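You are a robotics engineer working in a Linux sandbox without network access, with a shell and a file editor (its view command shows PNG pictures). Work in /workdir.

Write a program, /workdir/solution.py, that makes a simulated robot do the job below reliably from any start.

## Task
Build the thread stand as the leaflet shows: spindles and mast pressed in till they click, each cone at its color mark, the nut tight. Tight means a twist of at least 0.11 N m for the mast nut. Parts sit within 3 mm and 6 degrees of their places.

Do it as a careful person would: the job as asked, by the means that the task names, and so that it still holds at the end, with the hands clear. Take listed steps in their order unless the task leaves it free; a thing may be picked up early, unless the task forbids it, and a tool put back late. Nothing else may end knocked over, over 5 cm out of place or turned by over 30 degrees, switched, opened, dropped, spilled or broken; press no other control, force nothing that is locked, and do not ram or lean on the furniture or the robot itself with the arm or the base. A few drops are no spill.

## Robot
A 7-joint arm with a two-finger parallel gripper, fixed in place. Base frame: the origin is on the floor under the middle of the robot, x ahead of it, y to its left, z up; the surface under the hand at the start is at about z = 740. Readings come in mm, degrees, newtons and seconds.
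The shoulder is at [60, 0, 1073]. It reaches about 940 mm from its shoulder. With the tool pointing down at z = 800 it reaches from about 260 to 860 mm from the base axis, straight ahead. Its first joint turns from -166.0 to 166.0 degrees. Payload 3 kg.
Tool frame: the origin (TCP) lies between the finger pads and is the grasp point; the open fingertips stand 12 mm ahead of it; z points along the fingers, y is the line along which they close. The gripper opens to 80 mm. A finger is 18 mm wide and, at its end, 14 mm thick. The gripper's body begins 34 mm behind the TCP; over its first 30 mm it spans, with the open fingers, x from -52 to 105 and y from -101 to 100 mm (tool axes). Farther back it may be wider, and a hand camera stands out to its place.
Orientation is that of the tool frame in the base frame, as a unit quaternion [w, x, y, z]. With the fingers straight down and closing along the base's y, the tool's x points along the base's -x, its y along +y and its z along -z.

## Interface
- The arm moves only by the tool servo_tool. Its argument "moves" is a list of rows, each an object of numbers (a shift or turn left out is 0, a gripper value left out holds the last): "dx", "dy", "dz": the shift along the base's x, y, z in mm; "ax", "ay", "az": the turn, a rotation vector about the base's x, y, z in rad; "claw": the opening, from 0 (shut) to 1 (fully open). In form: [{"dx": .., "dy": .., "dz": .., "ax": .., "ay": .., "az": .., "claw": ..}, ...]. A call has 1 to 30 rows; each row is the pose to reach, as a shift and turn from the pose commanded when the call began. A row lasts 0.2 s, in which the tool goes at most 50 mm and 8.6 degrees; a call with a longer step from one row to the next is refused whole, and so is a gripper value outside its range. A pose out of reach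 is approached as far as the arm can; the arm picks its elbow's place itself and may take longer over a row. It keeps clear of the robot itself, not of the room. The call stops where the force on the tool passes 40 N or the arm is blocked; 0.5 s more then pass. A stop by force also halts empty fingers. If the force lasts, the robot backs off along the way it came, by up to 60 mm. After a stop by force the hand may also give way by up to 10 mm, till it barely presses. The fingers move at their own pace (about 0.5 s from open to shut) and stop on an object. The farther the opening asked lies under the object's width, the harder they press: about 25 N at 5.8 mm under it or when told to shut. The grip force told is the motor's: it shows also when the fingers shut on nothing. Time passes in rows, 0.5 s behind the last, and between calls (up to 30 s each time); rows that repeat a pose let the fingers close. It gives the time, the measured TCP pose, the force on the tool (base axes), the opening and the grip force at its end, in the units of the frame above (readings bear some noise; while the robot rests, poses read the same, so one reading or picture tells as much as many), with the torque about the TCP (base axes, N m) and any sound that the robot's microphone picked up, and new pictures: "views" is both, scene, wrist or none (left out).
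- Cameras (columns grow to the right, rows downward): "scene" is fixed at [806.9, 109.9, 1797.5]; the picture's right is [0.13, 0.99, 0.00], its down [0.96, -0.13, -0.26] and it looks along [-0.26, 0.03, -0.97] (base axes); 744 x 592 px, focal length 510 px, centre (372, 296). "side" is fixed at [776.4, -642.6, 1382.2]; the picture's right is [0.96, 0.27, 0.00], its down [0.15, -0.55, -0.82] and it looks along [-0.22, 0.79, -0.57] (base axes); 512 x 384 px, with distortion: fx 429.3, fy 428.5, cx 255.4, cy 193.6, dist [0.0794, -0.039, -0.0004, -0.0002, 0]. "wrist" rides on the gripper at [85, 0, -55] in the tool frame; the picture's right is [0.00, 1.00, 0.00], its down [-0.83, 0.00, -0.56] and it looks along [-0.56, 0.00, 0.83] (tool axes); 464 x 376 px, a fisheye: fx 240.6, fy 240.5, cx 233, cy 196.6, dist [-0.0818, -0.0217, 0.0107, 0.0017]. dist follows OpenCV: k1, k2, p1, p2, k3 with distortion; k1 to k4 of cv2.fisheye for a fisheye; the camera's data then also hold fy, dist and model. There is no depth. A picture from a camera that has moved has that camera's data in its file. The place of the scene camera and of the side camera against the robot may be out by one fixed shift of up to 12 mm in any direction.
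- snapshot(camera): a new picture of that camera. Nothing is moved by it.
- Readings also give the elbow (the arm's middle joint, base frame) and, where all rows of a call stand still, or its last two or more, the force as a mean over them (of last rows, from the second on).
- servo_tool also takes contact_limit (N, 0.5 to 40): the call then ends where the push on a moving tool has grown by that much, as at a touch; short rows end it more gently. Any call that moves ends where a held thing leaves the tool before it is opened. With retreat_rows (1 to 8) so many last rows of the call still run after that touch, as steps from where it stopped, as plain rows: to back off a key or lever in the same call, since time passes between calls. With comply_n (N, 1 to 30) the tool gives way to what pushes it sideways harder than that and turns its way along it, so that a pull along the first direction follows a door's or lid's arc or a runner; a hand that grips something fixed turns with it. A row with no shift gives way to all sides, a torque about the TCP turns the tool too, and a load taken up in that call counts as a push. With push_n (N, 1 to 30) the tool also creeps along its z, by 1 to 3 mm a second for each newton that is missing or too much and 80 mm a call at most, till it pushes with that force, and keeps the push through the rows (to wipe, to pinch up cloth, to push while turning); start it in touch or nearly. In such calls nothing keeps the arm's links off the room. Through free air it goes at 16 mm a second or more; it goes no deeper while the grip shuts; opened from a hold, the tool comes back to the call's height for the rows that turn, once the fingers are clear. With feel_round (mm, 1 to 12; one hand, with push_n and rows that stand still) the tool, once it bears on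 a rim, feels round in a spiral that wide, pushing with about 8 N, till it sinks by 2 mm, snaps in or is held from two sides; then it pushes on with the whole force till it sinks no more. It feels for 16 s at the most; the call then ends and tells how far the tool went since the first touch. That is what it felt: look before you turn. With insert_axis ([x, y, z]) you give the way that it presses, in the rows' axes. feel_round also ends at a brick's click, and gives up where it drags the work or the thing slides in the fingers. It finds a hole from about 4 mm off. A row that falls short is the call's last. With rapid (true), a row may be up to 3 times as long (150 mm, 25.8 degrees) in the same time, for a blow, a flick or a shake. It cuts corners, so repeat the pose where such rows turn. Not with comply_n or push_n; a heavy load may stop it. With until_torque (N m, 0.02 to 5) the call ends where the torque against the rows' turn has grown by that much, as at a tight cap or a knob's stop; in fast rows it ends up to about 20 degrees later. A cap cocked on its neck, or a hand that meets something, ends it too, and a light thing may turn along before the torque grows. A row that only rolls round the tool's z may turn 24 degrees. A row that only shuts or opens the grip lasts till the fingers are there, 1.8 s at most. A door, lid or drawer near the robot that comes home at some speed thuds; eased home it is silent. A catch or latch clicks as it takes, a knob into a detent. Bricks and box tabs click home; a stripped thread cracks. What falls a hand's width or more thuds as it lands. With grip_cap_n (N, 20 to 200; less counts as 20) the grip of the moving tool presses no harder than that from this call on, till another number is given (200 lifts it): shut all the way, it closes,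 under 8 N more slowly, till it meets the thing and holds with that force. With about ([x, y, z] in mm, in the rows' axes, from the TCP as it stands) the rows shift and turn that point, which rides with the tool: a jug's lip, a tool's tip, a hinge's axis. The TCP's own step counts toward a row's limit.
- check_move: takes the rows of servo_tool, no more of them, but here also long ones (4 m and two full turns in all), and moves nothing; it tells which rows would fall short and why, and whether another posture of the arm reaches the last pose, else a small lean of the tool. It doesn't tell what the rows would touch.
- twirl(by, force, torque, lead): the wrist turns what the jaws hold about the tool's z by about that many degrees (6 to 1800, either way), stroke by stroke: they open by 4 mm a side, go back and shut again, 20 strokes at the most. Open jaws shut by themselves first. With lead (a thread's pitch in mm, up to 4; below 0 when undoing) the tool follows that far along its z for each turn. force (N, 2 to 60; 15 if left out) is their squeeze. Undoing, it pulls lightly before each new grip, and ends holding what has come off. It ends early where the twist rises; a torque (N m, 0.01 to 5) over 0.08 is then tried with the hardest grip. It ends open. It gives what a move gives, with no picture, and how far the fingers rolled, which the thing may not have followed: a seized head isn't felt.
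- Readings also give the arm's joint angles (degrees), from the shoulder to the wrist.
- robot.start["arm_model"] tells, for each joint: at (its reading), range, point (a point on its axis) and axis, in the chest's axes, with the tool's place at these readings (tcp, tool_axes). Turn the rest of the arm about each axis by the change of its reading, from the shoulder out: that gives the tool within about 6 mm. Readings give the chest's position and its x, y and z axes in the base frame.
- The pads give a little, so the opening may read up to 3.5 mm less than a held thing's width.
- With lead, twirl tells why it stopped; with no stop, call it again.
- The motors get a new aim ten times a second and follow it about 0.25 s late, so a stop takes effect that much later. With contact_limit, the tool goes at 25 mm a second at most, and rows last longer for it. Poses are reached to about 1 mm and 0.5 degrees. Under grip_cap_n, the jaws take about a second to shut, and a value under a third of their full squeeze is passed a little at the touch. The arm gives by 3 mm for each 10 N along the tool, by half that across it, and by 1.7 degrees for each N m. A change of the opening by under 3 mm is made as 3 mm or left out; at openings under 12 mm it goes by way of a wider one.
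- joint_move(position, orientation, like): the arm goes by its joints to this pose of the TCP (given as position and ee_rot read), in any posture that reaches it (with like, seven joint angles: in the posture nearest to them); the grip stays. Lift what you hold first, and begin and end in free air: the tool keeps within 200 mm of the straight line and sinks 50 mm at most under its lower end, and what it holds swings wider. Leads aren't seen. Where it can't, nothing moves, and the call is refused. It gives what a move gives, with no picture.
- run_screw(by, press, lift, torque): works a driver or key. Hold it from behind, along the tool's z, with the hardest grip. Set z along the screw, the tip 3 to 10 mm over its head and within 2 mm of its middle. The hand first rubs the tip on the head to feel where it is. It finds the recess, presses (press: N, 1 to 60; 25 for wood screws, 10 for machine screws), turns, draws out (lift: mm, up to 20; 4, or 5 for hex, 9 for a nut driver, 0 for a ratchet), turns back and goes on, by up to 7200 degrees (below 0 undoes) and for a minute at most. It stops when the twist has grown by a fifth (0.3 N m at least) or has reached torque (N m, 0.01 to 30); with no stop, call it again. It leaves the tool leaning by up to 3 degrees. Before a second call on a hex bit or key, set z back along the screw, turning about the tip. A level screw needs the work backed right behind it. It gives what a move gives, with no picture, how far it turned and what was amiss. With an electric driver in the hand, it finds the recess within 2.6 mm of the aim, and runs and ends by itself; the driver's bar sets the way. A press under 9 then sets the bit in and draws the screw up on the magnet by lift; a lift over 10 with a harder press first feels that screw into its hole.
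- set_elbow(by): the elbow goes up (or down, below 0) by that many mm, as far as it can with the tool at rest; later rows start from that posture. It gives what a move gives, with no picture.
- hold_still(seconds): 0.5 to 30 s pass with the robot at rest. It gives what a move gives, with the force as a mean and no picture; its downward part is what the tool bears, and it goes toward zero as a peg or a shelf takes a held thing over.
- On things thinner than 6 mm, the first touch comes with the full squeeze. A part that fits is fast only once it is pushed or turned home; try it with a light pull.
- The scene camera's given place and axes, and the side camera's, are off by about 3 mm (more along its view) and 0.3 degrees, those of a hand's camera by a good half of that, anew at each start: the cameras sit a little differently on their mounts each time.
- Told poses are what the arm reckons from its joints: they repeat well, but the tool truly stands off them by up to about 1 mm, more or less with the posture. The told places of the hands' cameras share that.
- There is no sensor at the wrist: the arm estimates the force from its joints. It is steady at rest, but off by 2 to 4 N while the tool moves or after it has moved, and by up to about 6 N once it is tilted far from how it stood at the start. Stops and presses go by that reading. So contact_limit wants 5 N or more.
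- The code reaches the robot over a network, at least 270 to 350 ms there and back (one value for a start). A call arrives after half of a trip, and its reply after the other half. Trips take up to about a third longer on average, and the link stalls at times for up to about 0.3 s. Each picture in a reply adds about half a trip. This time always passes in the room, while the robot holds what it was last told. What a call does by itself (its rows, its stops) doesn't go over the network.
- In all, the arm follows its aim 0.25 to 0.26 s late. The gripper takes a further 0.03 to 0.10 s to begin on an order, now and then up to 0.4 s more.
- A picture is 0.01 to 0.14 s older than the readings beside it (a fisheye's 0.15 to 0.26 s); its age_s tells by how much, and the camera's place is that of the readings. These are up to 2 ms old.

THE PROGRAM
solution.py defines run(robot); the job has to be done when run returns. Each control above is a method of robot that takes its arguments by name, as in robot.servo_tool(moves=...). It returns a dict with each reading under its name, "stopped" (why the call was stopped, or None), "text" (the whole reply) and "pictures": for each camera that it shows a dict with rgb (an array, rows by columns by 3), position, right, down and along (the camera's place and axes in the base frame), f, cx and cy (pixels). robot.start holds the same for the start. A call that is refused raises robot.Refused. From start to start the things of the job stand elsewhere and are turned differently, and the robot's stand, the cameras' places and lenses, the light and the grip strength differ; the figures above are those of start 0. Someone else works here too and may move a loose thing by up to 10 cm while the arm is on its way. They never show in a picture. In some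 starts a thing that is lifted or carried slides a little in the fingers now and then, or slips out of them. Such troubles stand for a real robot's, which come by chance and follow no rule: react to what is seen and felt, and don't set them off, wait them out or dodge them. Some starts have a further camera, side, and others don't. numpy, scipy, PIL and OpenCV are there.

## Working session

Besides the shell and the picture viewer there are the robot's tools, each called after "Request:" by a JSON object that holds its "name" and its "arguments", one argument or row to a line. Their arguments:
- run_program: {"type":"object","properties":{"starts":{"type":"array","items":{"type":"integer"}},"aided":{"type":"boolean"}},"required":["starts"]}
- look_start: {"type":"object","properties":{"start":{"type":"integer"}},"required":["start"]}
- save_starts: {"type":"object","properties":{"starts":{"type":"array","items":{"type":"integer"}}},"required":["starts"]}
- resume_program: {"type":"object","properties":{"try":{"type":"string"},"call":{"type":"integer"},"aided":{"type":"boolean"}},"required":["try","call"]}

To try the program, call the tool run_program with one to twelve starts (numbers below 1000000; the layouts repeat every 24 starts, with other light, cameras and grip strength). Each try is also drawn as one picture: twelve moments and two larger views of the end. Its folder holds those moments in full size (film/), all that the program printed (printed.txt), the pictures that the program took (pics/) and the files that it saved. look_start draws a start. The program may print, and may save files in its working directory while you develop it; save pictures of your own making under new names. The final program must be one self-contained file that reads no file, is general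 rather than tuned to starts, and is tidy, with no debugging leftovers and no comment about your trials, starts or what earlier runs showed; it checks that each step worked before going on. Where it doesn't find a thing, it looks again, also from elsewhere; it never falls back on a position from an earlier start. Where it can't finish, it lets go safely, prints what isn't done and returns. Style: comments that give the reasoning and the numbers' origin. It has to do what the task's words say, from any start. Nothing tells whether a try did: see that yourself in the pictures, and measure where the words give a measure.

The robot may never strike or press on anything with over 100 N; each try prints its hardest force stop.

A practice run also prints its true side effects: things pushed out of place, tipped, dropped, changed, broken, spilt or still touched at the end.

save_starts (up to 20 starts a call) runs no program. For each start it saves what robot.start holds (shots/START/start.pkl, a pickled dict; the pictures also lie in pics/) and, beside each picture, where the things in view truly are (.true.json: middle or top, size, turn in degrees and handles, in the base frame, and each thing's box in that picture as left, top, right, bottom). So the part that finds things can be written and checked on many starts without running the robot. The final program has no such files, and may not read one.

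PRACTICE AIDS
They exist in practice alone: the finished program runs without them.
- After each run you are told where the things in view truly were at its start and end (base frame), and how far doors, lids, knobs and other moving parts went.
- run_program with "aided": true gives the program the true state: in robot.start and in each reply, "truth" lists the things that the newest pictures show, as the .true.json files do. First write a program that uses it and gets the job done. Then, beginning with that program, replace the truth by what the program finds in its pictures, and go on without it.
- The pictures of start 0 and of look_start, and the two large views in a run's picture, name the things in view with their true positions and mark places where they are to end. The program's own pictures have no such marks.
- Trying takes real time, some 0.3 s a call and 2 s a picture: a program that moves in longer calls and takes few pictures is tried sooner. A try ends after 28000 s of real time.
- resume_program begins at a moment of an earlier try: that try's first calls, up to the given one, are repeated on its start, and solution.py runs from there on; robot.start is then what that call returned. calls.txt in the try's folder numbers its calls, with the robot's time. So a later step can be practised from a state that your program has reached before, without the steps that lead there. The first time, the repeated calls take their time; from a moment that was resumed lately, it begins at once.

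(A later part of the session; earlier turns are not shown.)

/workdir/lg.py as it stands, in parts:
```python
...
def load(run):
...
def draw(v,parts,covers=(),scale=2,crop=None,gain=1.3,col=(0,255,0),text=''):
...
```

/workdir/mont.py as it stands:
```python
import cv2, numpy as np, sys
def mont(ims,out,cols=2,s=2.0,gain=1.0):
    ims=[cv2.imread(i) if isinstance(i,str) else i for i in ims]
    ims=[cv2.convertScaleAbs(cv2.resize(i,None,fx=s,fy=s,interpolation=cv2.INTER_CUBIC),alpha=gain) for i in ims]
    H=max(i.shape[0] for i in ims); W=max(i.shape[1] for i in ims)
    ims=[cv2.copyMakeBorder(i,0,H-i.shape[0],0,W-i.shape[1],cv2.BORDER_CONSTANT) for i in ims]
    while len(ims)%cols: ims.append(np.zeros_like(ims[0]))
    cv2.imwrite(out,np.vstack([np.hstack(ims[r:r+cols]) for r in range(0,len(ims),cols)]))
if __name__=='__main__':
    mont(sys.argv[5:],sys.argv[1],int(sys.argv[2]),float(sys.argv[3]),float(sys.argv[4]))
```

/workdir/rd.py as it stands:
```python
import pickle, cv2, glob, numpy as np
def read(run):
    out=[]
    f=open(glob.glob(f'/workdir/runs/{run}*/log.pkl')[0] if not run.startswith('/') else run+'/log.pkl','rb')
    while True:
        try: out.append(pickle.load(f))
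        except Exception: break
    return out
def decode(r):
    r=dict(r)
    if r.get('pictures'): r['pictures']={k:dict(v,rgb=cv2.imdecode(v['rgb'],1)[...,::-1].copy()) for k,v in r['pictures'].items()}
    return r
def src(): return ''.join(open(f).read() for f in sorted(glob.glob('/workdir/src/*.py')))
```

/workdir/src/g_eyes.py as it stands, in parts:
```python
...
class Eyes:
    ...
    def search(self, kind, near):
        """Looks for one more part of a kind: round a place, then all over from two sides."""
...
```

View /workdir/runs/014_start96/film.png

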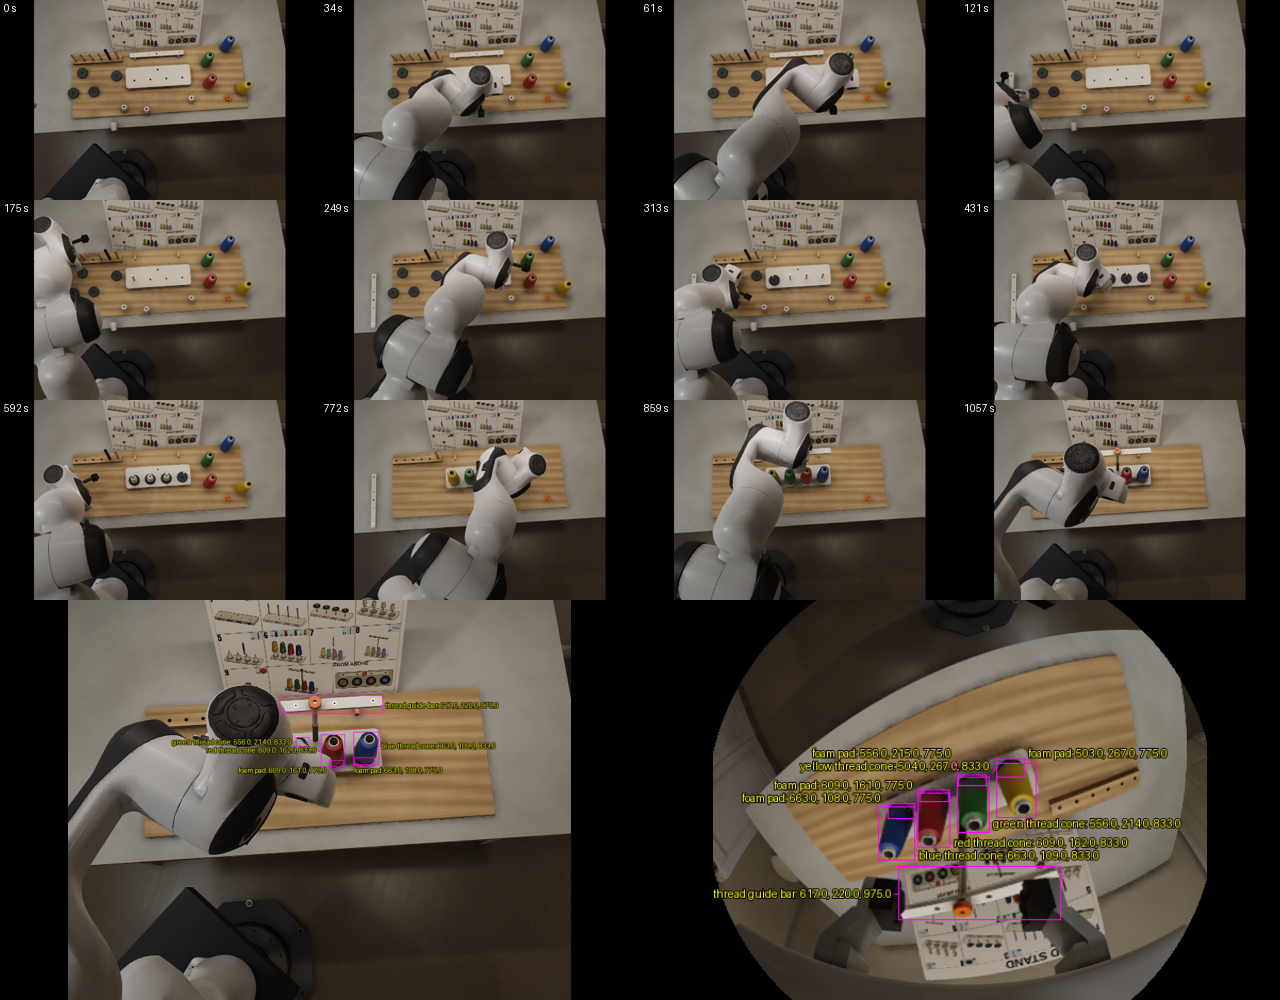

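```bash
cd /workdir && export OMP_NUM_THREADS=1 && python3 - <<'E'
from rd import *
L=[x for x in read('014_start96') if x[0]!='tag']
print(len(L))
for i in (529,530,531,532):
    n,k,r=L[i]; print(i,n,{a:b for a,b in k.items() if a!='moves'},[{a:round(b,1) for a,b in m.items() if a in('dz','claw')} for m in k['moves']][-3:]); print(r['text'][:900]); print('--')
n,k,r=L[596]; print(r['text'])
print([t['name'] for t in L[-1][2]['truth']])
print([t for t in L[-1][2]['truth'] if 'bar' in t['name']])
print(L[-1][2].keys())
E
```

```text
600
529 servo_tool {'contact_limit': 7} [{'dz': -15.3}, {'dz': -19.2}, {'dz': -23.0}]
time: 802.8
position: [616.2, 218.1, 961.5]
ee_rot: [0.001, 0.795, -0.606, -0.003]
force: [-1.3, -1.7, 7.1]
torque: [-0.07, 0.16, 0.19]
opening: 12.1
finger_force: 26.4
joint angles: [3.2, 16.6, 19.0, 114.6, -6.6, 50.1, -79.6]
elbow: [223.0, 36.0, 1354.1]
joints allow a turn about the tool's z of: [210.0, -160.0]
chest position: [0.1, -0.2, 1072.9]
chest axes: [[1.0, 0.0, 0.0001], [0.0, 1.0, 0.0001], [-0.0001, -0.0001, 1.0]]
--
530 servo_tool {'contact_limit': 28} [{'dz': -7.3}, {'dz': -9.7}, {'dz': -12.2}]
time: 804.7
position: [617.3, 219.0, 960.3]
ee_rot: [-0.002, 0.796, -0.605, 0.0]
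force: [-5.8, -3.1, 26.5]
torque: [0.03, 0.0, 0.06]
opening: 12.1
finger_force: 26.0
joint angles: [3.4, 16.8, 19.0, 114.7, -7.0, 49.4, -79.3]
elbow: [224.0, 36.9, 1353.0]
joints allow a turn about the tool's z of: [210.0, -160.0]
chest position: [-0.8, -0.1, 1073.0]
chest axes: [[1.0, 0.0, 0.0007], [0.0, 1.0, 0.0002], [-0.0007, -0.0002, 1.0]]
heard: snap
--
531 servo_tool {} [{'dz': 14.2, 'claw': 0.3}, {'dz': 14.2}, {'dz': 14.2}]
time: 805.9
position: [616.8, 218.9, 954.7]
ee_rot: [0.0, 0.796, -0.605, -0.003]
force: [-1.5, -2.6, 0.8]
torque: [0.17, -0.1, 0.37]
opening: 23.9
finger_force: 0.0
joint angles: [3.3, 17.2, 19.0, 114.9, -6.9, 49.1, -79.4]
elbow: [225.9, 36.9, 1352.1]
joints allow a turn about the tool's z of: [210.0, -160.0]
chest position: [-0.2, -0.0, 1073.0]
chest axes: [[1.0, 0.0, 0.0001], [0.0, 1.0, 0.0], [-0.0001, 0.0, 1.0]]
stops so far: 1, the hardest at 48 N
stopped in row 2: the force on the tool passed its limit at 48 N (the readings are from after the stop); the commanded pose is now the measured one
--
532 servo_tool {} [{'dz': 37.5}, {'dz': 45.0}, {'dz': 45.0}]
time: 807.8
position: [616.3, 218.8, 999.1]
ee_rot: [0.0, 0.796, -0.605, -0.003]
force: [-0.7, -0.5, -0.6]
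torque: [-0.13, -0.14, 0.21]
opening: 23.9
finger_force: 0.0
joint angles: [2.8, 13.5, 19.6, 112.9, -5.2, 54.7, -80.5]
elbow: [208.0, 35.1, 1362.1]
joints allow a turn about the tool's z of: [200.0, -130.0]
chest position: [-0.1, -0.0, 1073.0]
chest axes: [[1.0, 0.0, 0.0], [0.0, 1.0, 0.0], [0.0, 0.0, 1.0]]
stops so far: 1, the hardest at 48 N
--
time: 1049.2
position: [615.7, 219.1, 999.0]
ee_rot: [-0.018, 0.914, -0.406, -0.018]
force: [-0.5, -0.4, 0.6]
mean force: [-0.52, -0.44, 0.55]
torque: [-0.19, 0.07, 0.29]
opening: 37.8
finger_force: 0.1
joint angles: [0.0, 13.5, 21.9, 113.2, -2.6, 54.2, -109.2]
elbow: [208.0, 31.0, 1361.9]
chest position: [-0.1, -0.0, 1073.0]
chest axes: [[1.0, 0.0, 0.0], [0.0, 1.0, 0.0], [0.0, 0.0, 1.0]]
stops so far: 1, the hardest at 48 N
fingers rolled: 2.0
strokes: 2
stopped: the twist at the wrist rose to the torque asked for
['foam pad', 'cone holder', 'yellow thread cone', 'foam pad', 'cone holder', 'green thread cone', 'foam pad', 'cone holder', 'red thread cone', 'foam pad', 'cone holder', 'blue thread cone', 'thread guide bar', 'spindle', 'spindle', 'spindle']
[{'name': 'thread guide bar', 'centre': [617.0, 220.0, 975.0], 'size': [260.0, 22.0, 8.0], 'yaw': -45.0, 'tilt': 0, 'foot_top_z': [971.0, 979.0]}]
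dict_keys(['stopped', 'text', 'time', 'position', 'ee_rot', 'force', 'mean force', 'torque', 'opening', 'finger_force', 'joint angles', 'elbow', "joints allow a turn about the tool's z of", 'chest position', 'chest axes', 'stops so far', 'truth', 'pictures'])
```

```bash
cd /workdir && sed -n '/^\[33[0-9] /,/^\[37[0-9] /p' runs/014_start98/log.txt | grep -v "\['stops so far: 1, the hardest at 40 N'\]" | cut -c1-220; echo; sed -n '/^\[520 /,/^\[56[0-9] /p' runs/014_start102/log.txt | cut -c1-200; echo; sed -n '/^\[51[0-9] /,/^\[54[0-9] /p' runs/014_start105/log.txt | cut -c1-200;  grep -E "^\[(5[5-9]|6[0-9]|7[0-9]|8[0-7]) " runs/014_start104/log.txt | cut -c1-200
```

```text
[330 t488]     servo_tool {'contact_limit': 7} z 777.7 F [-1.3  0.8  1.3] op 46.6 []
[332 t491] TOOK cone holder head 105 lean 10 slant 10 op 28.8 38.9 load [ 0.4 -0.  -0.6]
[335 t496] check_load cone holder L 0.55 -> 0.59 shift [-0.6  0.1  0.3] foot [-1.2 -0.1  0.4] turn [ 0.2 -1.1 -0.3] true-est [-0.1 -0.4  0.4] T0
[336 t498] brought cone holder ('head 149 lean 9', 'goal z', np.float64(807.6), 'short', 6, 'off', array([0.4, 0.5]))
[337 t501]     servo_tool {'contact_limit': 6} z 813.4 F [ 0.1 -0.1  2.2] op 28.8 []
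[340 t504] height_over cone holder 0.5 L 0.64 true-est [0.3 0.4 1.1] T0
[340 t504] BUILT cone holder 

[345 t510] look_at cone holder [ -50.5 -332.5  753.1] T93.0/-89 L 0.8 was [ 0.5 -0.2  0.7] true-est [-0.4  0.7  0.9] T97
[349 t514] look_again cone holder [ -50.7 -332.1  752.9] T94.8/-89 L 0.78 was [ 0.1 -0.4  0.2] true-est [-0.3  0.3  1.1] T97
[353 t520]     servo_tool {'contact_limit': 7} z 752.8 F [-0.2 -0.6  2.1] op 45.8 ['stops so far: 1, the hardest at 40 N', 'stopped in row 8: the force on the tool passed its limit at 40 N (the readings are from after th
[355 t523] TOOK cone holder head 91 lean 0 slant -95 op 26.4 39.0 load [0.1 0.  0.9]
[355 t523] brought cone holder None
[360 t535] SET DOWN cone holder [-350.  -209.8  763.8] T94.7/-150 head 30 lean 0
[360 t535] not built cone holder 

[367 t543] look_at cone holder [-348.6 -209.9  762.8] T97.5/-148 L 0.85 was [-1.4  0.1  1. ] true-est [-1.   0.6  0.2] T97

[520 t765] look_again guide bar [-498.5 -190.7  744. ] T0.3/-12 yaw 89.6 L 0.86 was [0.3 0.1 0.3] true-est [-0.6 -0.   0. ] T0
[524 t770]     servo_tool {'contact_limit': 7} z 753.4 F [-2.1  0.7  1. ] op 40.0 []
[526 t773] TOOK guide bar head 90 lean 0 slant 0 op 21.2 29.4 load [-0.   0.   9.3]
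[528 t778]     servo_tool {} z 1012.8 F [-3.2  0.3 -0.2] op 0.0 ['heard: thud', 'stopped in row 18: the held thing left the tool']
[528 t778] bring FAILED Slipped it slipped out of the fingers guide bar [  0. -81. 975.] T0.0/0 yaw 0.0 upper mast [  0.  -81.  921.2] T0.0/0
[528 t778] build_in FAILED Slipped it slipped out of the fingers guide bar [  0. -81. 975.] T0.0/0 yaw 0.0 upper mast [  0.  -81.  921.2] T0.0/0
[537 t790] noted ['guide bar [-241.3  -81.5  773.3] T0.9/140 yaw -41.0']
[542 t798] look_at guide bar [-241.7  -81.8  773.4] T0.9/140 yaw -41.2 L 0.9 was [ 0.4  0.2 -0.1] true-est [-0.7  0.6 -0.4] T1
[546 t802] look_again guide bar [-241.5  -81.5  773.3] T1.0/140 yaw -41.1 L 0.85 was [-0.2 -0.2  0.2] true-est [-0.9  0.4 -0.3] T1
[550 t807]     servo_tool {'contact_limit': 7} z 773.0 F [-1.6  0.5  0.8] op 40.0 []
[552 t810] TOOK guide bar head 139 lean 1 slant 0 op 21.2 28.9 load [-0.1  0.  -0.3]
[555 t815] check_load guide bar L 0.68 -> 0.7 shift [0.  0.1 0.4] foot [0.  0.1 0.4] turn [ 0.  -0.  -0.1] true-est [-1.4 -0.3 -0.2] T1
[556 t817] brought guide bar ('head 180 lean 0', 'goal z', np.float64(975.1), 'short', 0, 'off', array([-0.2, -0.2]))
[557 t819]     servo_tool {'contact_limit': 6} z 975.3 F [-2.5  0.9  0.1] op 21.2 []
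[560 t822] height_over guide bar -1.0 L 0.83 true-est [-0.4  0.4  0. ] T0

[510 t780] height_over guide bar 0.5 L 0.82 true-est [ 0.6  0.4 -0. ] T0
[510 t780] BUILT guide bar 

[515 t787] look_at nut [ 255.8 -240.7  757.3] T0.0/-159 L 0.95 was [ 0.1 -0.5 -0.6] 
[519 t792] look_again nut [ 255.8 -240.7  756.7] T0.0/9 L 0.84 was [-0.   0.   0.6] 
[523 t796]     servo_tool {'contact_limit': 7} z 764.3 F [ 0.1 -0.2  2.2] op 43.2 []
[526 t801] take FAILED Lost the fingers closed to 0 mm nut [ 255.9 -241.2  756.6] T0.0/54
[533 t811] noted ['nut [ 328.2 -212.8  756.9] T0.0/107']
[538 t817] look_at nut [ 328.1 -212.4  757.3] T0.0/-150 L 0.95 was [ 0.2 -0.5 -0.4] 
[542 t821] look_again nut [ 328.  -212.3  756.8] T0.0/68 L 0.83 was [ 0.  -0.   0.4] 
[56 t85] look_again guide bar [  0.3  -0.1 765.8] T0.1/-6 yaw -0.1 L 0.87 was [-0.1 -0.   0.8] true-est [-1.5  0.2 -0.8] T0
[59 t90]     servo_tool {'contact_limit': 7} z 769.6 F [1.4 0.2 2.1] op 31.5 []
[61 t93] TOOK guide bar head 180 lean 16 slant 0 op 21.6 40.9 load [-0.2  0.   3.9]
[63 t99]     servo_tool {} z 902.9 F [2.1 0.6 1.8] op 0.0 ['heard: thud', 'stopped in row 23: the held thing left the tool']
[63 t99] set_down FAILED Slipped it slipped out of the fingers
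[72 t114] noted ['guide bar [-463.5 -192.2  743.3] T0.1/96 yaw 87.1']
[77 t120] look_at guide bar [-464.  -192.5  744.6] T0.4/89 yaw 87.1 L 0.88 was [ 0.5  0.3 -1.3] true-est [ 0.3 -0.8 -0.6] T0
[81 t124] look_again guide bar [-463.8 -192.6  744.9] T0.2/92 yaw 87.1 L 0.86 was [-0.2  0.1 -0.3] true-est [ 0.1 -0.6 -0.9] T0
[85 t128]     servo_tool {'contact_limit': 7} z 752.9 F [ 0.  -0.7  2.2] op 40.0 []
[87 t131] TOOK guide bar head 87 lean 0 slant 0 op 20.9 41.2 load [0.5 0.  7.9]
```

```bash
cd /workdir && export OMP_NUM_THREADS=1 && tail -12 runs/014_start103/calls.txt | cut -c1-120; python3 - <<'E'
from lg import *
V=load('014_start103'); ks=sorted(V)[-2:]; print(ks)
mont([draw(V[k],[],scale=2,text=k) for k in ks],'v/a.png',2,1)
E
```

```text
148 247.3 s servo_tool
149 247.8 s check_move
150 251.3 s servo_tool
151 252.6 s servo_tool
152 254.1 s servo_tool
153 255.8 s servo_tool
154 256.3 s check_move
155 259.8 s servo_tool
156 260.2 s snapshot
157 260.9 s check_move
158 263.8 s servo_tool
159 264.1 s snapshot
[156, 159]
```

View /workdir/v/a.png

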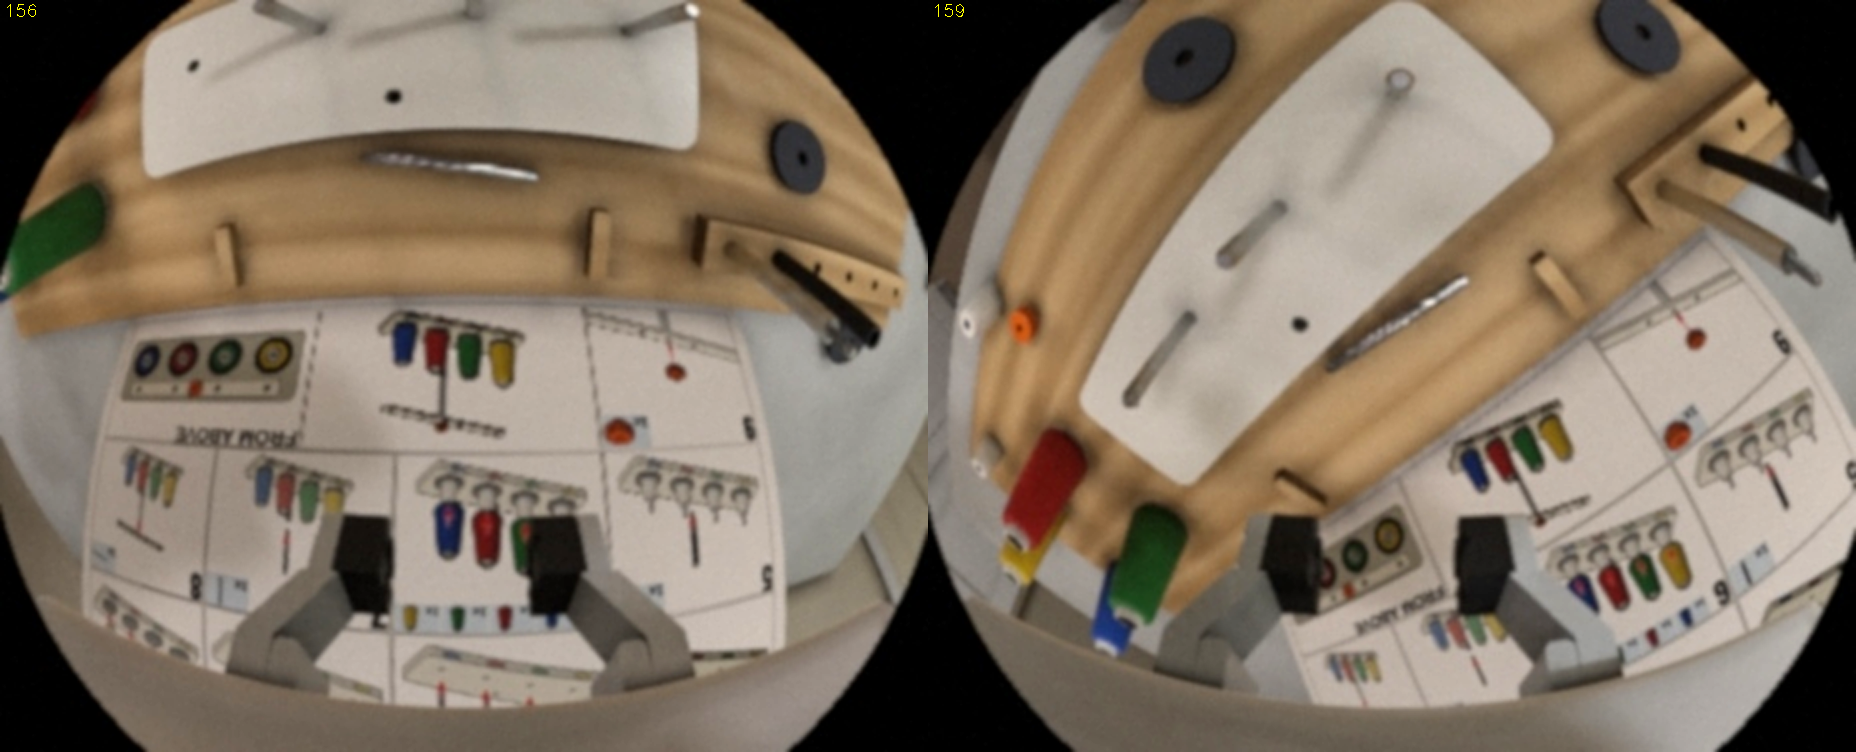

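View /workdir/runs/014_start103/film.png

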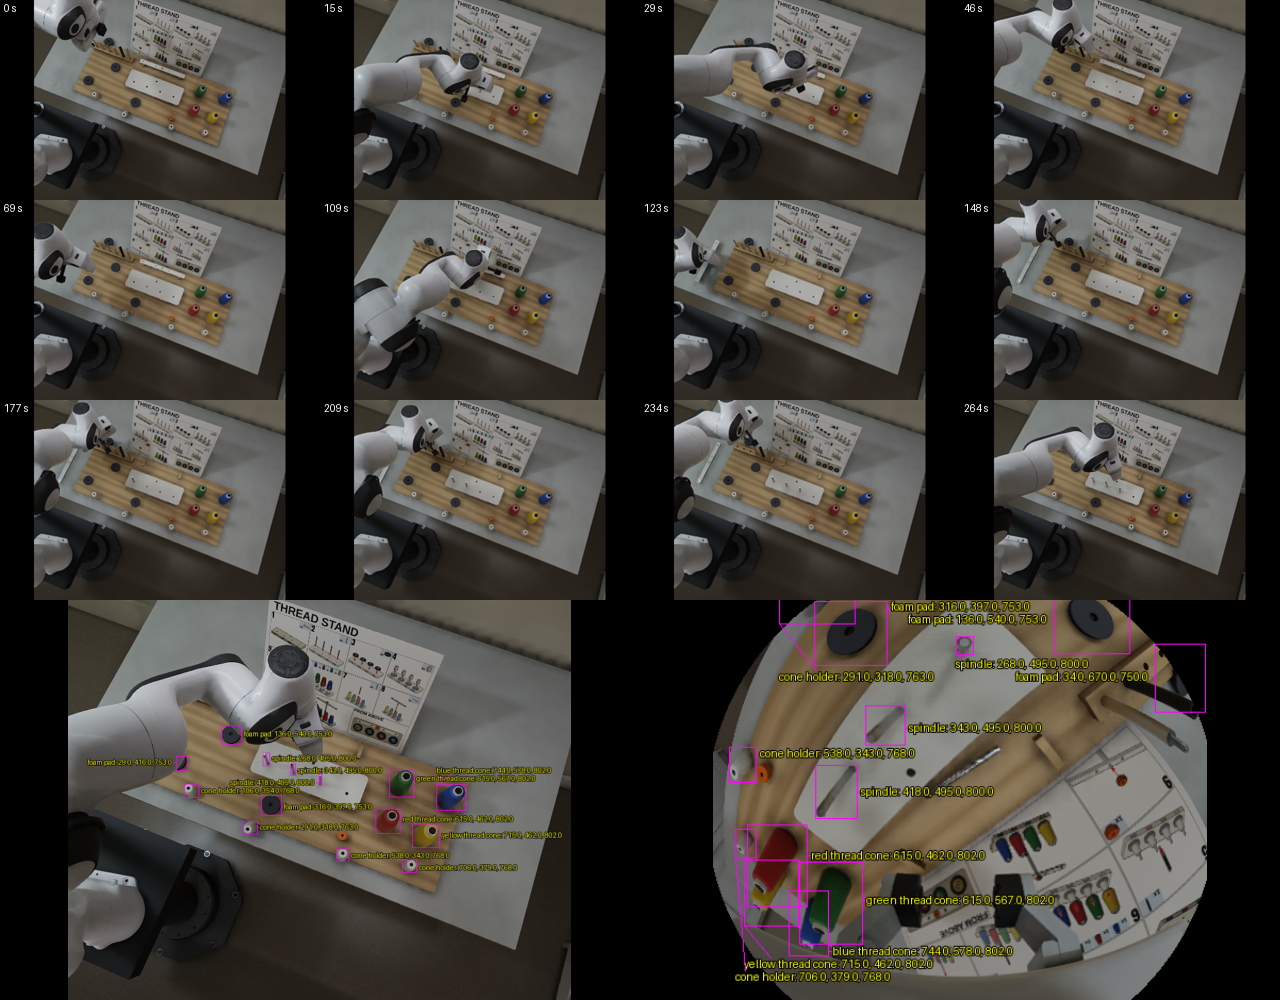

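```bash
cd /workdir
python3 - <<'E'
import re,glob,numpy as np
rows=[]
for f in sorted(glob.glob('/workdir/runs/01[14]_start*/log.txt')):
    for l in open(f):
        m=re.search(r'check_load (.*?) L (\S+) -> (\S+) shift \[(.*?)\] foot \[(.*?)\] turn \[(.*?)\](?: true-est \[(.*?)\] T(\d+))?',l)
        if m:
            v=lambda s:np.array(s.split(),float) if s else None
            rows.append((f.split('/')[-2][4:],l[:5],m[1].split()[-1] if 'mast' not in m[1] else m[1],float(m[2]),float(m[3]),v(m[4]),v(m[5]),v(m[6]),v(m[7]),m[8]))
np.set_printoptions(precision=1,suppress=True)
for k in sorted({r[2] for r in rows}):
    R=[r for r in rows if r[2]==k]; T=np.array([r[8] for r in R if r[8] is not None])
    print(k,len(R),'L',np.percentile([r[4] for r in R],[0,10,50]).round(2).tolist(),'foot mean',np.mean([r[6] for r in R],0),'sd',np.std([r[6] for r in R],0),'true sd',T.std(0) if len(T) else '')
for r in rows:
    if np.linalg.norm(r[5])>2 or np.linalg.norm(r[7])>3 or (r[8] is not None and np.linalg.norm(r[8])>2.5): print(*r)
E
grep -c feel_round runs/014_start*/log.txt; grep -h height_over runs/014_start*/log.txt | awk '{k=$4" "$5; print k,$6,$8}' | sort | awk '{n[$1" "$2]++; if($3=="None"||$3>2||$3<-2) print} END{for(k in n) print k,n[k]}'
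```

```text
bar 8 L [0.7, 0.72, 0.76] foot mean [-0.   0.2  0.1] sd [0.3 0.2 0.3] true sd [0.7 0.4 0.3]
cone 39 L [0.61, 0.64, 0.69] foot mean [ 0.2  0.3 -0.6] sd [1.7 0.5 1.4] true sd [0.7 0.5 1.9]
holder 47 L [0.59, 0.64, 0.72] foot mean [-1.2  0.   0. ] sd [0.6 0.2 1.1] true sd [0.7 0.5 0.4]
lower mast 10 L [0.74, 0.76, 0.78] foot mean [-0.2  0.2  0.1] sd [0.1 0.2 0.4] true sd 
nut 9 L [0.55, 0.55, 0.55] foot mean [0.6 0.  0. ] sd [0.2 0.1 0.1] true sd 
pad 44 L [0.13, 0.41, 0.47] foot mean [-0.1 -0.  -0.3] sd [0.2 0.1 1. ] true sd [1.3 1.1 1.2]
spindle 49 L [0.7, 0.75, 0.79] foot mean [ 0.1 -0.1 -0.1] sd [0.4 0.3 0.3] true sd [0.6 0.4 0.4]
upper mast 8 L [0.47, 0.48, 0.52] foot mean [ 0.5 -0.1  0.3] sd [0.4 0.4 0.3] true sd 
start53 [197  pad 0.2 0.55 [-0.3  0.1 -2. ] [ 0.1  0.1 -2.1] [-0.1  1.9  0.1] [-1.   0.7 -1.4] 0
start59 [375  holder 0.4 0.76 [-0.1 -0.1  1.6] [-2.   0.2  1.5] [-0.7 -3.8 -0.4] [-0.1 -0.2 -0.5] 1
start59 [401  holder 0.58 0.72 [-0.4  0.1  0.1] [-1.9 -0.4 -0.5] [ 0.4 -3.2  2. ] [-0.7 -0.5 -0.5] 2
start59 [462  cone 0.52 0.65 [ 1.5 -0.1  4.8] [ 2.6 -0.5  4.6] [ 0.2  0.7 -0.5] [0.3 0.8 0.1] 0
start100 [178  pad 0.16 0.47 [-0.2 -0.1  3.2] [-0.1 -0.1  3.2] [ 0.2  0.2 -0.2] [ 1.9 -1.2  1.4] 0
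start100 [181  pad 0.46 0.43 [ 0.2 -0.1 -0.2] [ 0.3 -0.2 -0.2] [ 0.2  0.4 -0.3] [ 1.8 -1.3  1.3] 0
start101 [219  pad 0.48 0.52 [ 0.1 -0.1  0.2] [ 0.3 -0.1  0.2] [ 0.2  1.  -0.1] [-1.7 -1.2  1.5] 0
start101 [489  cone 0.62 0.75 [-4.2  0.  -5.7] [-5.3 -0.6 -5.1] [ 0.1 -0.8 -0.7] [ 0.6 -1.  -7. ] 1
start101 [492  cone 0.73 0.74 [-0.2  0.1  0.2] [ 0.2  0.  -0. ] [-0.   0.3 -0.1] [ 1.2 -0.6 -6.5] 1
start101 [561  nut 0.54 0.55 [ 0.  -0.   0.4] [ 0.9 -0.   0.3] [ 0.   3.2 -0. ] None None
start102 [244  pad 0.04 0.42 [-0.3 -0.1 -3.4] [-0.1 -0.1 -3.4] [-0.1  1.3  0. ] [-3.7  2.7 -3.1] 3
start102 [247  pad 0.41 0.42 [-0.2 -0.1  0.1] [-0.2 -0.1  0.1] [0.  0.1 0.1] [-3.6  2.3 -3. ] 4
start102 [318  holder 0.42 0.68 [ 0.  -0.1  4.2] [-0.7 -0.1  4.2] [ 0.1 -1.3  0.1] [-1.4  0.3  0.8] 3
start102 [479  cone 0.62 0.75 [-3.8 -0.3 -5.8] [-4.6  0.9 -5.3] [-0.2 -0.6  1.3] [-0.   0.  -6.1] 0
start102 [482  cone 0.75 0.76 [-0.1 -0.1  0.1] [-0.   0.1  0. ] [-0.   0.1  0.2] [ 0.2 -0.5 -6.2] 1
start105 [288  holder 0.52 0.66 [ 0.1  0.2 -1.2] [-1.4  0.1 -1.3] [ 0.3 -3.   0.4] [-0.  -0.2 -0.6] 1
start105 [338  holder 0.44 0.81 [-0.8 -0.1  4.3] [-2.6  0.2  4.3] [-0.5 -3.6 -0.1] [-0.6 -0.6  0.7] 3
start107 [288  holder 0.6 0.68 [-0.2  0.1 -0.4] [-1.7  0.  -0.5] [ 0.1 -3.1 -0.1] [-0.1 -0.2 -0. ] 0
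start99 [172  pad 0.01 0.59 [-0.3 -0.   3.3] [-0.4 -0.   3.3] [-0.  -0.5  0. ] [ 3.8 -3.8  3.1] 0
start99 [175  pad 0.6 0.6 [-0.1  0.   0. ] [-0.1  0.   0. ] [ 0.  0. -0.] [ 4.  -4.2  3.8] 0
start99 [298  holder 0.31 0.68 [-0.8  0.1 -3.3] [-1.4  0.  -3.3] [ 0.1 -1.1  0. ] [ 1.1 -0.6  0.3] 0
start99 [552  nut 0.55 0.58 [-0.1 -0.  -0. ] [ 0.7 -0.  -0. ] [-0.1  3.  -0.1] None None
runs/014_start100/log.txt:3
runs/014_start101/log.txt:0
runs/014_start102/log.txt:1
runs/014_start103/log.txt:0
runs/014_start104/log.txt:0
runs/014_start105/log.txt:3
runs/014_start106/log.txt:0
runs/014_start107/log.txt:3
runs/014_start96/log.txt:2
runs/014_start97/log.txt:0
runs/014_start98/log.txt:1
runs/014_start99/log.txt:2
red cone 8
blue cone 8
cone holder 32
green cone 8
yellow cone 8
guide bar 8
foam pad 32
```

```bash
cd /workdir && grep -h -B3 -A3 feel_round runs/014_start{100,102,105}/log.txt | grep -v "\['stops so far: [0-9], the hardest at 4. N'\]$" | cut -c1-210 | head -48; grep -E "^\[(47[0-9]|48[0-9]|49[0-9]) " runs/014_start101/log.txt | cut -c1-200; grep -E "^\[(16[0-9]|17[0-9]|18[0-3]) " runs/014_start99/log.txt | cut -c1-200
```

```text
[181 t275] check_load foam pad L 0.46 -> 0.43 shift [ 0.2 -0.1 -0.2] foot [ 0.3 -0.2 -0.2] turn [ 0.2  0.4 -0.3] true-est [ 1.8 -1.3  1.3] T0
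[182 t277] brought foam pad ('head 150 lean 1', 'goal z', np.float64(786.8), 'short', 30, 'off', array([-0. , -0.1]))
[183 t279]     servo_tool {'contact_limit': 6} z 858.2 F [ 1.   1.9 -0.7] op 47.1 ['stopped in row 4: touch']
[184 t291]     servo_tool {'push_n': 8, 'feel_round': 4} z 811.6 F [-1.2 -2.1  1.2] op 48.3 ['the tool went since the first touch: [0.4, 1.7, 0.0]', 'stopped in row 3: it sank and bears again, or is held from t
[187 t294] height_over foam pad 0.5 L 0.92 true-est [-0.5  0.3 -0. ] T0
[187 t294] BUILT foam pad 

--
[230 t351] check_load foam pad L 0.33 -> 0.47 shift [-0.5 -0.  -0.7] foot [-0.1 -0.  -0.7] turn [ 0.1  2.1 -0. ] true-est [ 0.8 -0.7  0.2] T0
[231 t353] brought foam pad ('head 135 lean 2', 'goal z', np.float64(783.4), 'short', 33, 'off', array([-0.1,  0. ]))
[232 t354]     servo_tool {'contact_limit': 6} z 855.7 F [ 0.3 -0.5 -0.8] op 47.6 ['stopped in row 3: touch']
[233 t363]     servo_tool {'push_n': 8, 'feel_round': 4} z 811.9 F [1.3 0.6 1.6] op 49.0 ['the tool went since the first touch: [-1.1, 0.3, 0.0]', 'stopped in row 3: it sank and bears again, or is held from two
[236 t367] height_over foam pad 0.0 L 0.91 true-est [ 0.2 -0.4 -0. ] T0
[236 t367] BUILT foam pad 

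--
[300 t453] check_load cone holder L 0.61 -> 0.64 shift [-0.3 -0.  -0.1] foot [-1.  -0.  -0.1] turn [ 0.  -1.4 -0. ] true-est [-0.3 -0.9 -0.1] T0
[301 t455] brought cone holder ('head 45 lean 2', 'goal z', np.float64(807.8), 'short', 9, 'off', array([-0.3, -0.4]))
[302 t456]     servo_tool {'contact_limit': 6} z 874.4 F [ 0.2 -0.4 -0.6] op 28.1 ['stopped in row 3: touch']
[303 t468]     servo_tool {'push_n': 8, 'feel_round': 4} z 811.7 F [ 0.3 -1.5 -0.1] op 28.1 ['the tool went since the first touch: [1.0, 0.7, 0.0]', 'stopped in row 3: it sank and bears again, or is held from t
[306 t471] height_over cone holder 1.5 L 0.72 true-est [0.9 0.3 1.1] T0
[306 t471] BUILT cone holder 

--
[247 t371] check_load foam pad L 0.41 -> 0.42 shift [-0.2 -0.1  0.1] foot [-0.2 -0.1  0.1] turn [0.  0.1 0.1] true-est [-3.6  2.3 -3. ] T4
[248 t373] brought foam pad ('head 134 lean 1', 'goal z', np.float64(780.8), 'short', 36, 'off', array([-0.7,  0.3]))
[249 t375]     servo_tool {'contact_limit': 6} z 858.4 F [-2.4  0.8  0. ] op 40.4 ['stopped in row 3: touch']
[250 t379]     servo_tool {'push_n': 8, 'feel_round': 4} z 843.2 F [-0.8  1.4  0. ] op 40.6 ['the tool went since the first touch: [-0.3, -0.9, -12.3]', 'stopped in row 3: it sank and bears again, or is held fr
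[251 t381]     servo_tool {'contact_limit': 8} z 838.5 F [-1.5  1.1 -1.2] op 48.8 ['stopped in row 4: touch']
[254 t384] height_over foam pad 0.0 L 0.85 true-est [-1.8  0.7  0. ] T0
[254 t384] BUILT foam pad 
--
[195 t306] check_load foam pad L 0.37 -> 0.44 shift [-0.3 -0.1 -0.5] foot [-0.2 -0.1 -0.5] turn [ 0.3  0.8 -0.1] true-est [-0.4  0.9  0.2] T0
[196 t308] brought foam pad ('head 45 lean 1', 'goal z', np.float64(783.7), 'short', 33, 'off', array([0.2, 0.2]))
[197 t310]     servo_tool {'contact_limit': 6} z 856.5 F [-1.  -0.1  0.5] op 48.3 ['stopped in row 4: touch']
[198 t319]     servo_tool {'push_n': 8, 'feel_round': 4} z 812.3 F [ 1.5 -0.4  1.3] op 50.7 ['the tool went since the first touch: [-0.1, -1.1, 0.2]', 'stopped in row 3: it sank and bears again, or is held from
[201 t323] height_over foam pad -0.5 L 0.84 true-est [-0.  -0.3 -0. ] T0
[201 t323] BUILT foam pad 

--
[314 t479] check_load cone holder L 0.65 -> 0.73 shift [-0.6  0.1 -0.2] foot [-1.9  0.2 -0.2] turn [-0.2 -2.6  0.1] true-est [-0.1 -0.1 -0.1] T0
[315 t481] brought cone holder ('head 45 lean 3', 'goal z', np.float64(808.0), 'short', 9, 'off', array([0.6, 0.2]))
[316 t483]     servo_tool {'contact_limit': 6} z 869.3 F [1.6 1.1 0.1] op 26.9 ['stopped in row 4: touch']
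[317 t493]     servo_tool {'push_n': 8, 'feel_round': 4} z 812.1 F [ 1.6 -0.9  2.8] op 26.9 ['the tool went since the first touch: [-0.6, -0.7, 0.0]', 'stopped in row 3: it sank and bears again, or is held from
[320 t497] height_over cone holder -0.5 L 0.79 true-est [-0.1 -0.3  1.1] T0
[320 t497] BUILT cone holder 

--
[471 t696] height_over red cone 1.0 L 0.88 true-est [-0.3  0.2  1. ] T0
[471 t696] BUILT red cone 
[476 t702] look_at blue cone [374.  -14.3 801.9] T0.0/109 L 0.85 was [ 0.5  1.1 -0.5] true-est [-0.3  0.6  0.1] T0
[480 t707] look_again blue cone [373.8 -14.4 802.1] T0.0/119 L 0.84 was [ 0.2  0.2 -0.2] true-est [-0.   0.8 -0.1] T0
[484 t713]     servo_tool {'contact_limit': 7} z 835.9 F [-0.5  2.1  3.1] op 60.8 []
[486 t716] TOOK blue cone head 75 lean 30 slant 30 op 41.4 35.2 load [0.1 0.  0.4]
[489 t721] check_load blue cone L 0.62 -> 0.75 shift [-4.2  0.  -5.7] foot [-5.3 -0.6 -5.1] turn [ 0.1 -0.8 -0.7] true-est [ 0.6 -1.  -7. ] T1
[492 t723] check_load blue cone L 0.73 -> 0.74 shift [-0.2  0.1  0.2] foot [ 0.2  0.  -0. ] turn [-0.   0.3 -0.1] true-est [ 1.2 -0.6 -6.5] T1
[493 t725] brought blue cone ('head 135 lean 30', 'goal z', np.float64(859.5), 'short', 0, 'off', array([-0.5,  0.2]))
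[494 t729]     servo_tool {'contact_limit': 6} z 866.0 F [-2.3  1.6  1.9] op 41.4 ['stopped in row 15: touch']
[497 t732] height_over blue cone 0.5 L 0.82 true-est [ 0.4 -0.5  1. ] T0
[497 t732] BUILT blue cone 
[163 t252] look_again foam pad [-224.1 -157.2  753.1] T0.0/-135 L 0.94 was [ 0.  -0.1 -0.3] true-est [-0.1  0.5 -0.1] T0
[167 t256]     servo_tool {'contact_limit': 7} z 761.4 F [ 1.3 -0.1  0.5] op 70.0 []
[169 t260] TOOK foam pad head 150 lean 0 slant 0 op 39.4 7.6 load [-0.2  0.   0.2]
[172 t264] check_load foam pad L 0.01 -> 0.59 shift [-0.3 -0.   3.3] foot [-0.4 -0.   3.3] turn [-0.  -0.5  0. ] true-est [ 3.8 -3.8  3.1] T0
[175 t267] check_load foam pad L 0.6 -> 0.6 shift [-0.1  0.   0. ] foot [-0.1  0.   0. ] turn [ 0.  0. -0.] true-est [ 4.  -4.2  3.8] T0
[176 t269] brought foam pad ('head 135 lean 1', 'goal z', np.float64(786.6), 'short', 30, 'off', array([0.2, 0.1]))
[177 t271]     servo_tool {'contact_limit': 6} z 856.9 F [1.9 1.7 1.1] op 39.4 ['stopped in row 4: touch']
[178 t281]     servo_tool {'push_n': 8, 'feel_round': 4} z 811.8 F [ 1.3 -0.1  2.2] op 48.6 ['the tool went since the first touch: [-0.5, 4.7, -44.6]', 'stopped in row 3: it sank and bears again, or i
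[181 t284] height_over foam pad -1.0 L 0.92 true-est [ 0.7 -0.6 -0. ] T0
[181 t284] BUILT foam pad 
```

```bash
cd /workdir && export OMP_NUM_THREADS=1 && python3 - <<'E'
from lg import *
ims=[]
for run,n in (('101',489),('99',172),('102',244),('99',552),('96',527),('105',338),('96',566),('101',219)):
    V=load('014_start'+run); v=V[n]
    ims.append(draw(v,[v.part],scale=2,crop=230,text=f'{run} {n}',gain=1.6))
mont(ims,'v/a.png',4,1)
E
```

```text
(no output)
```

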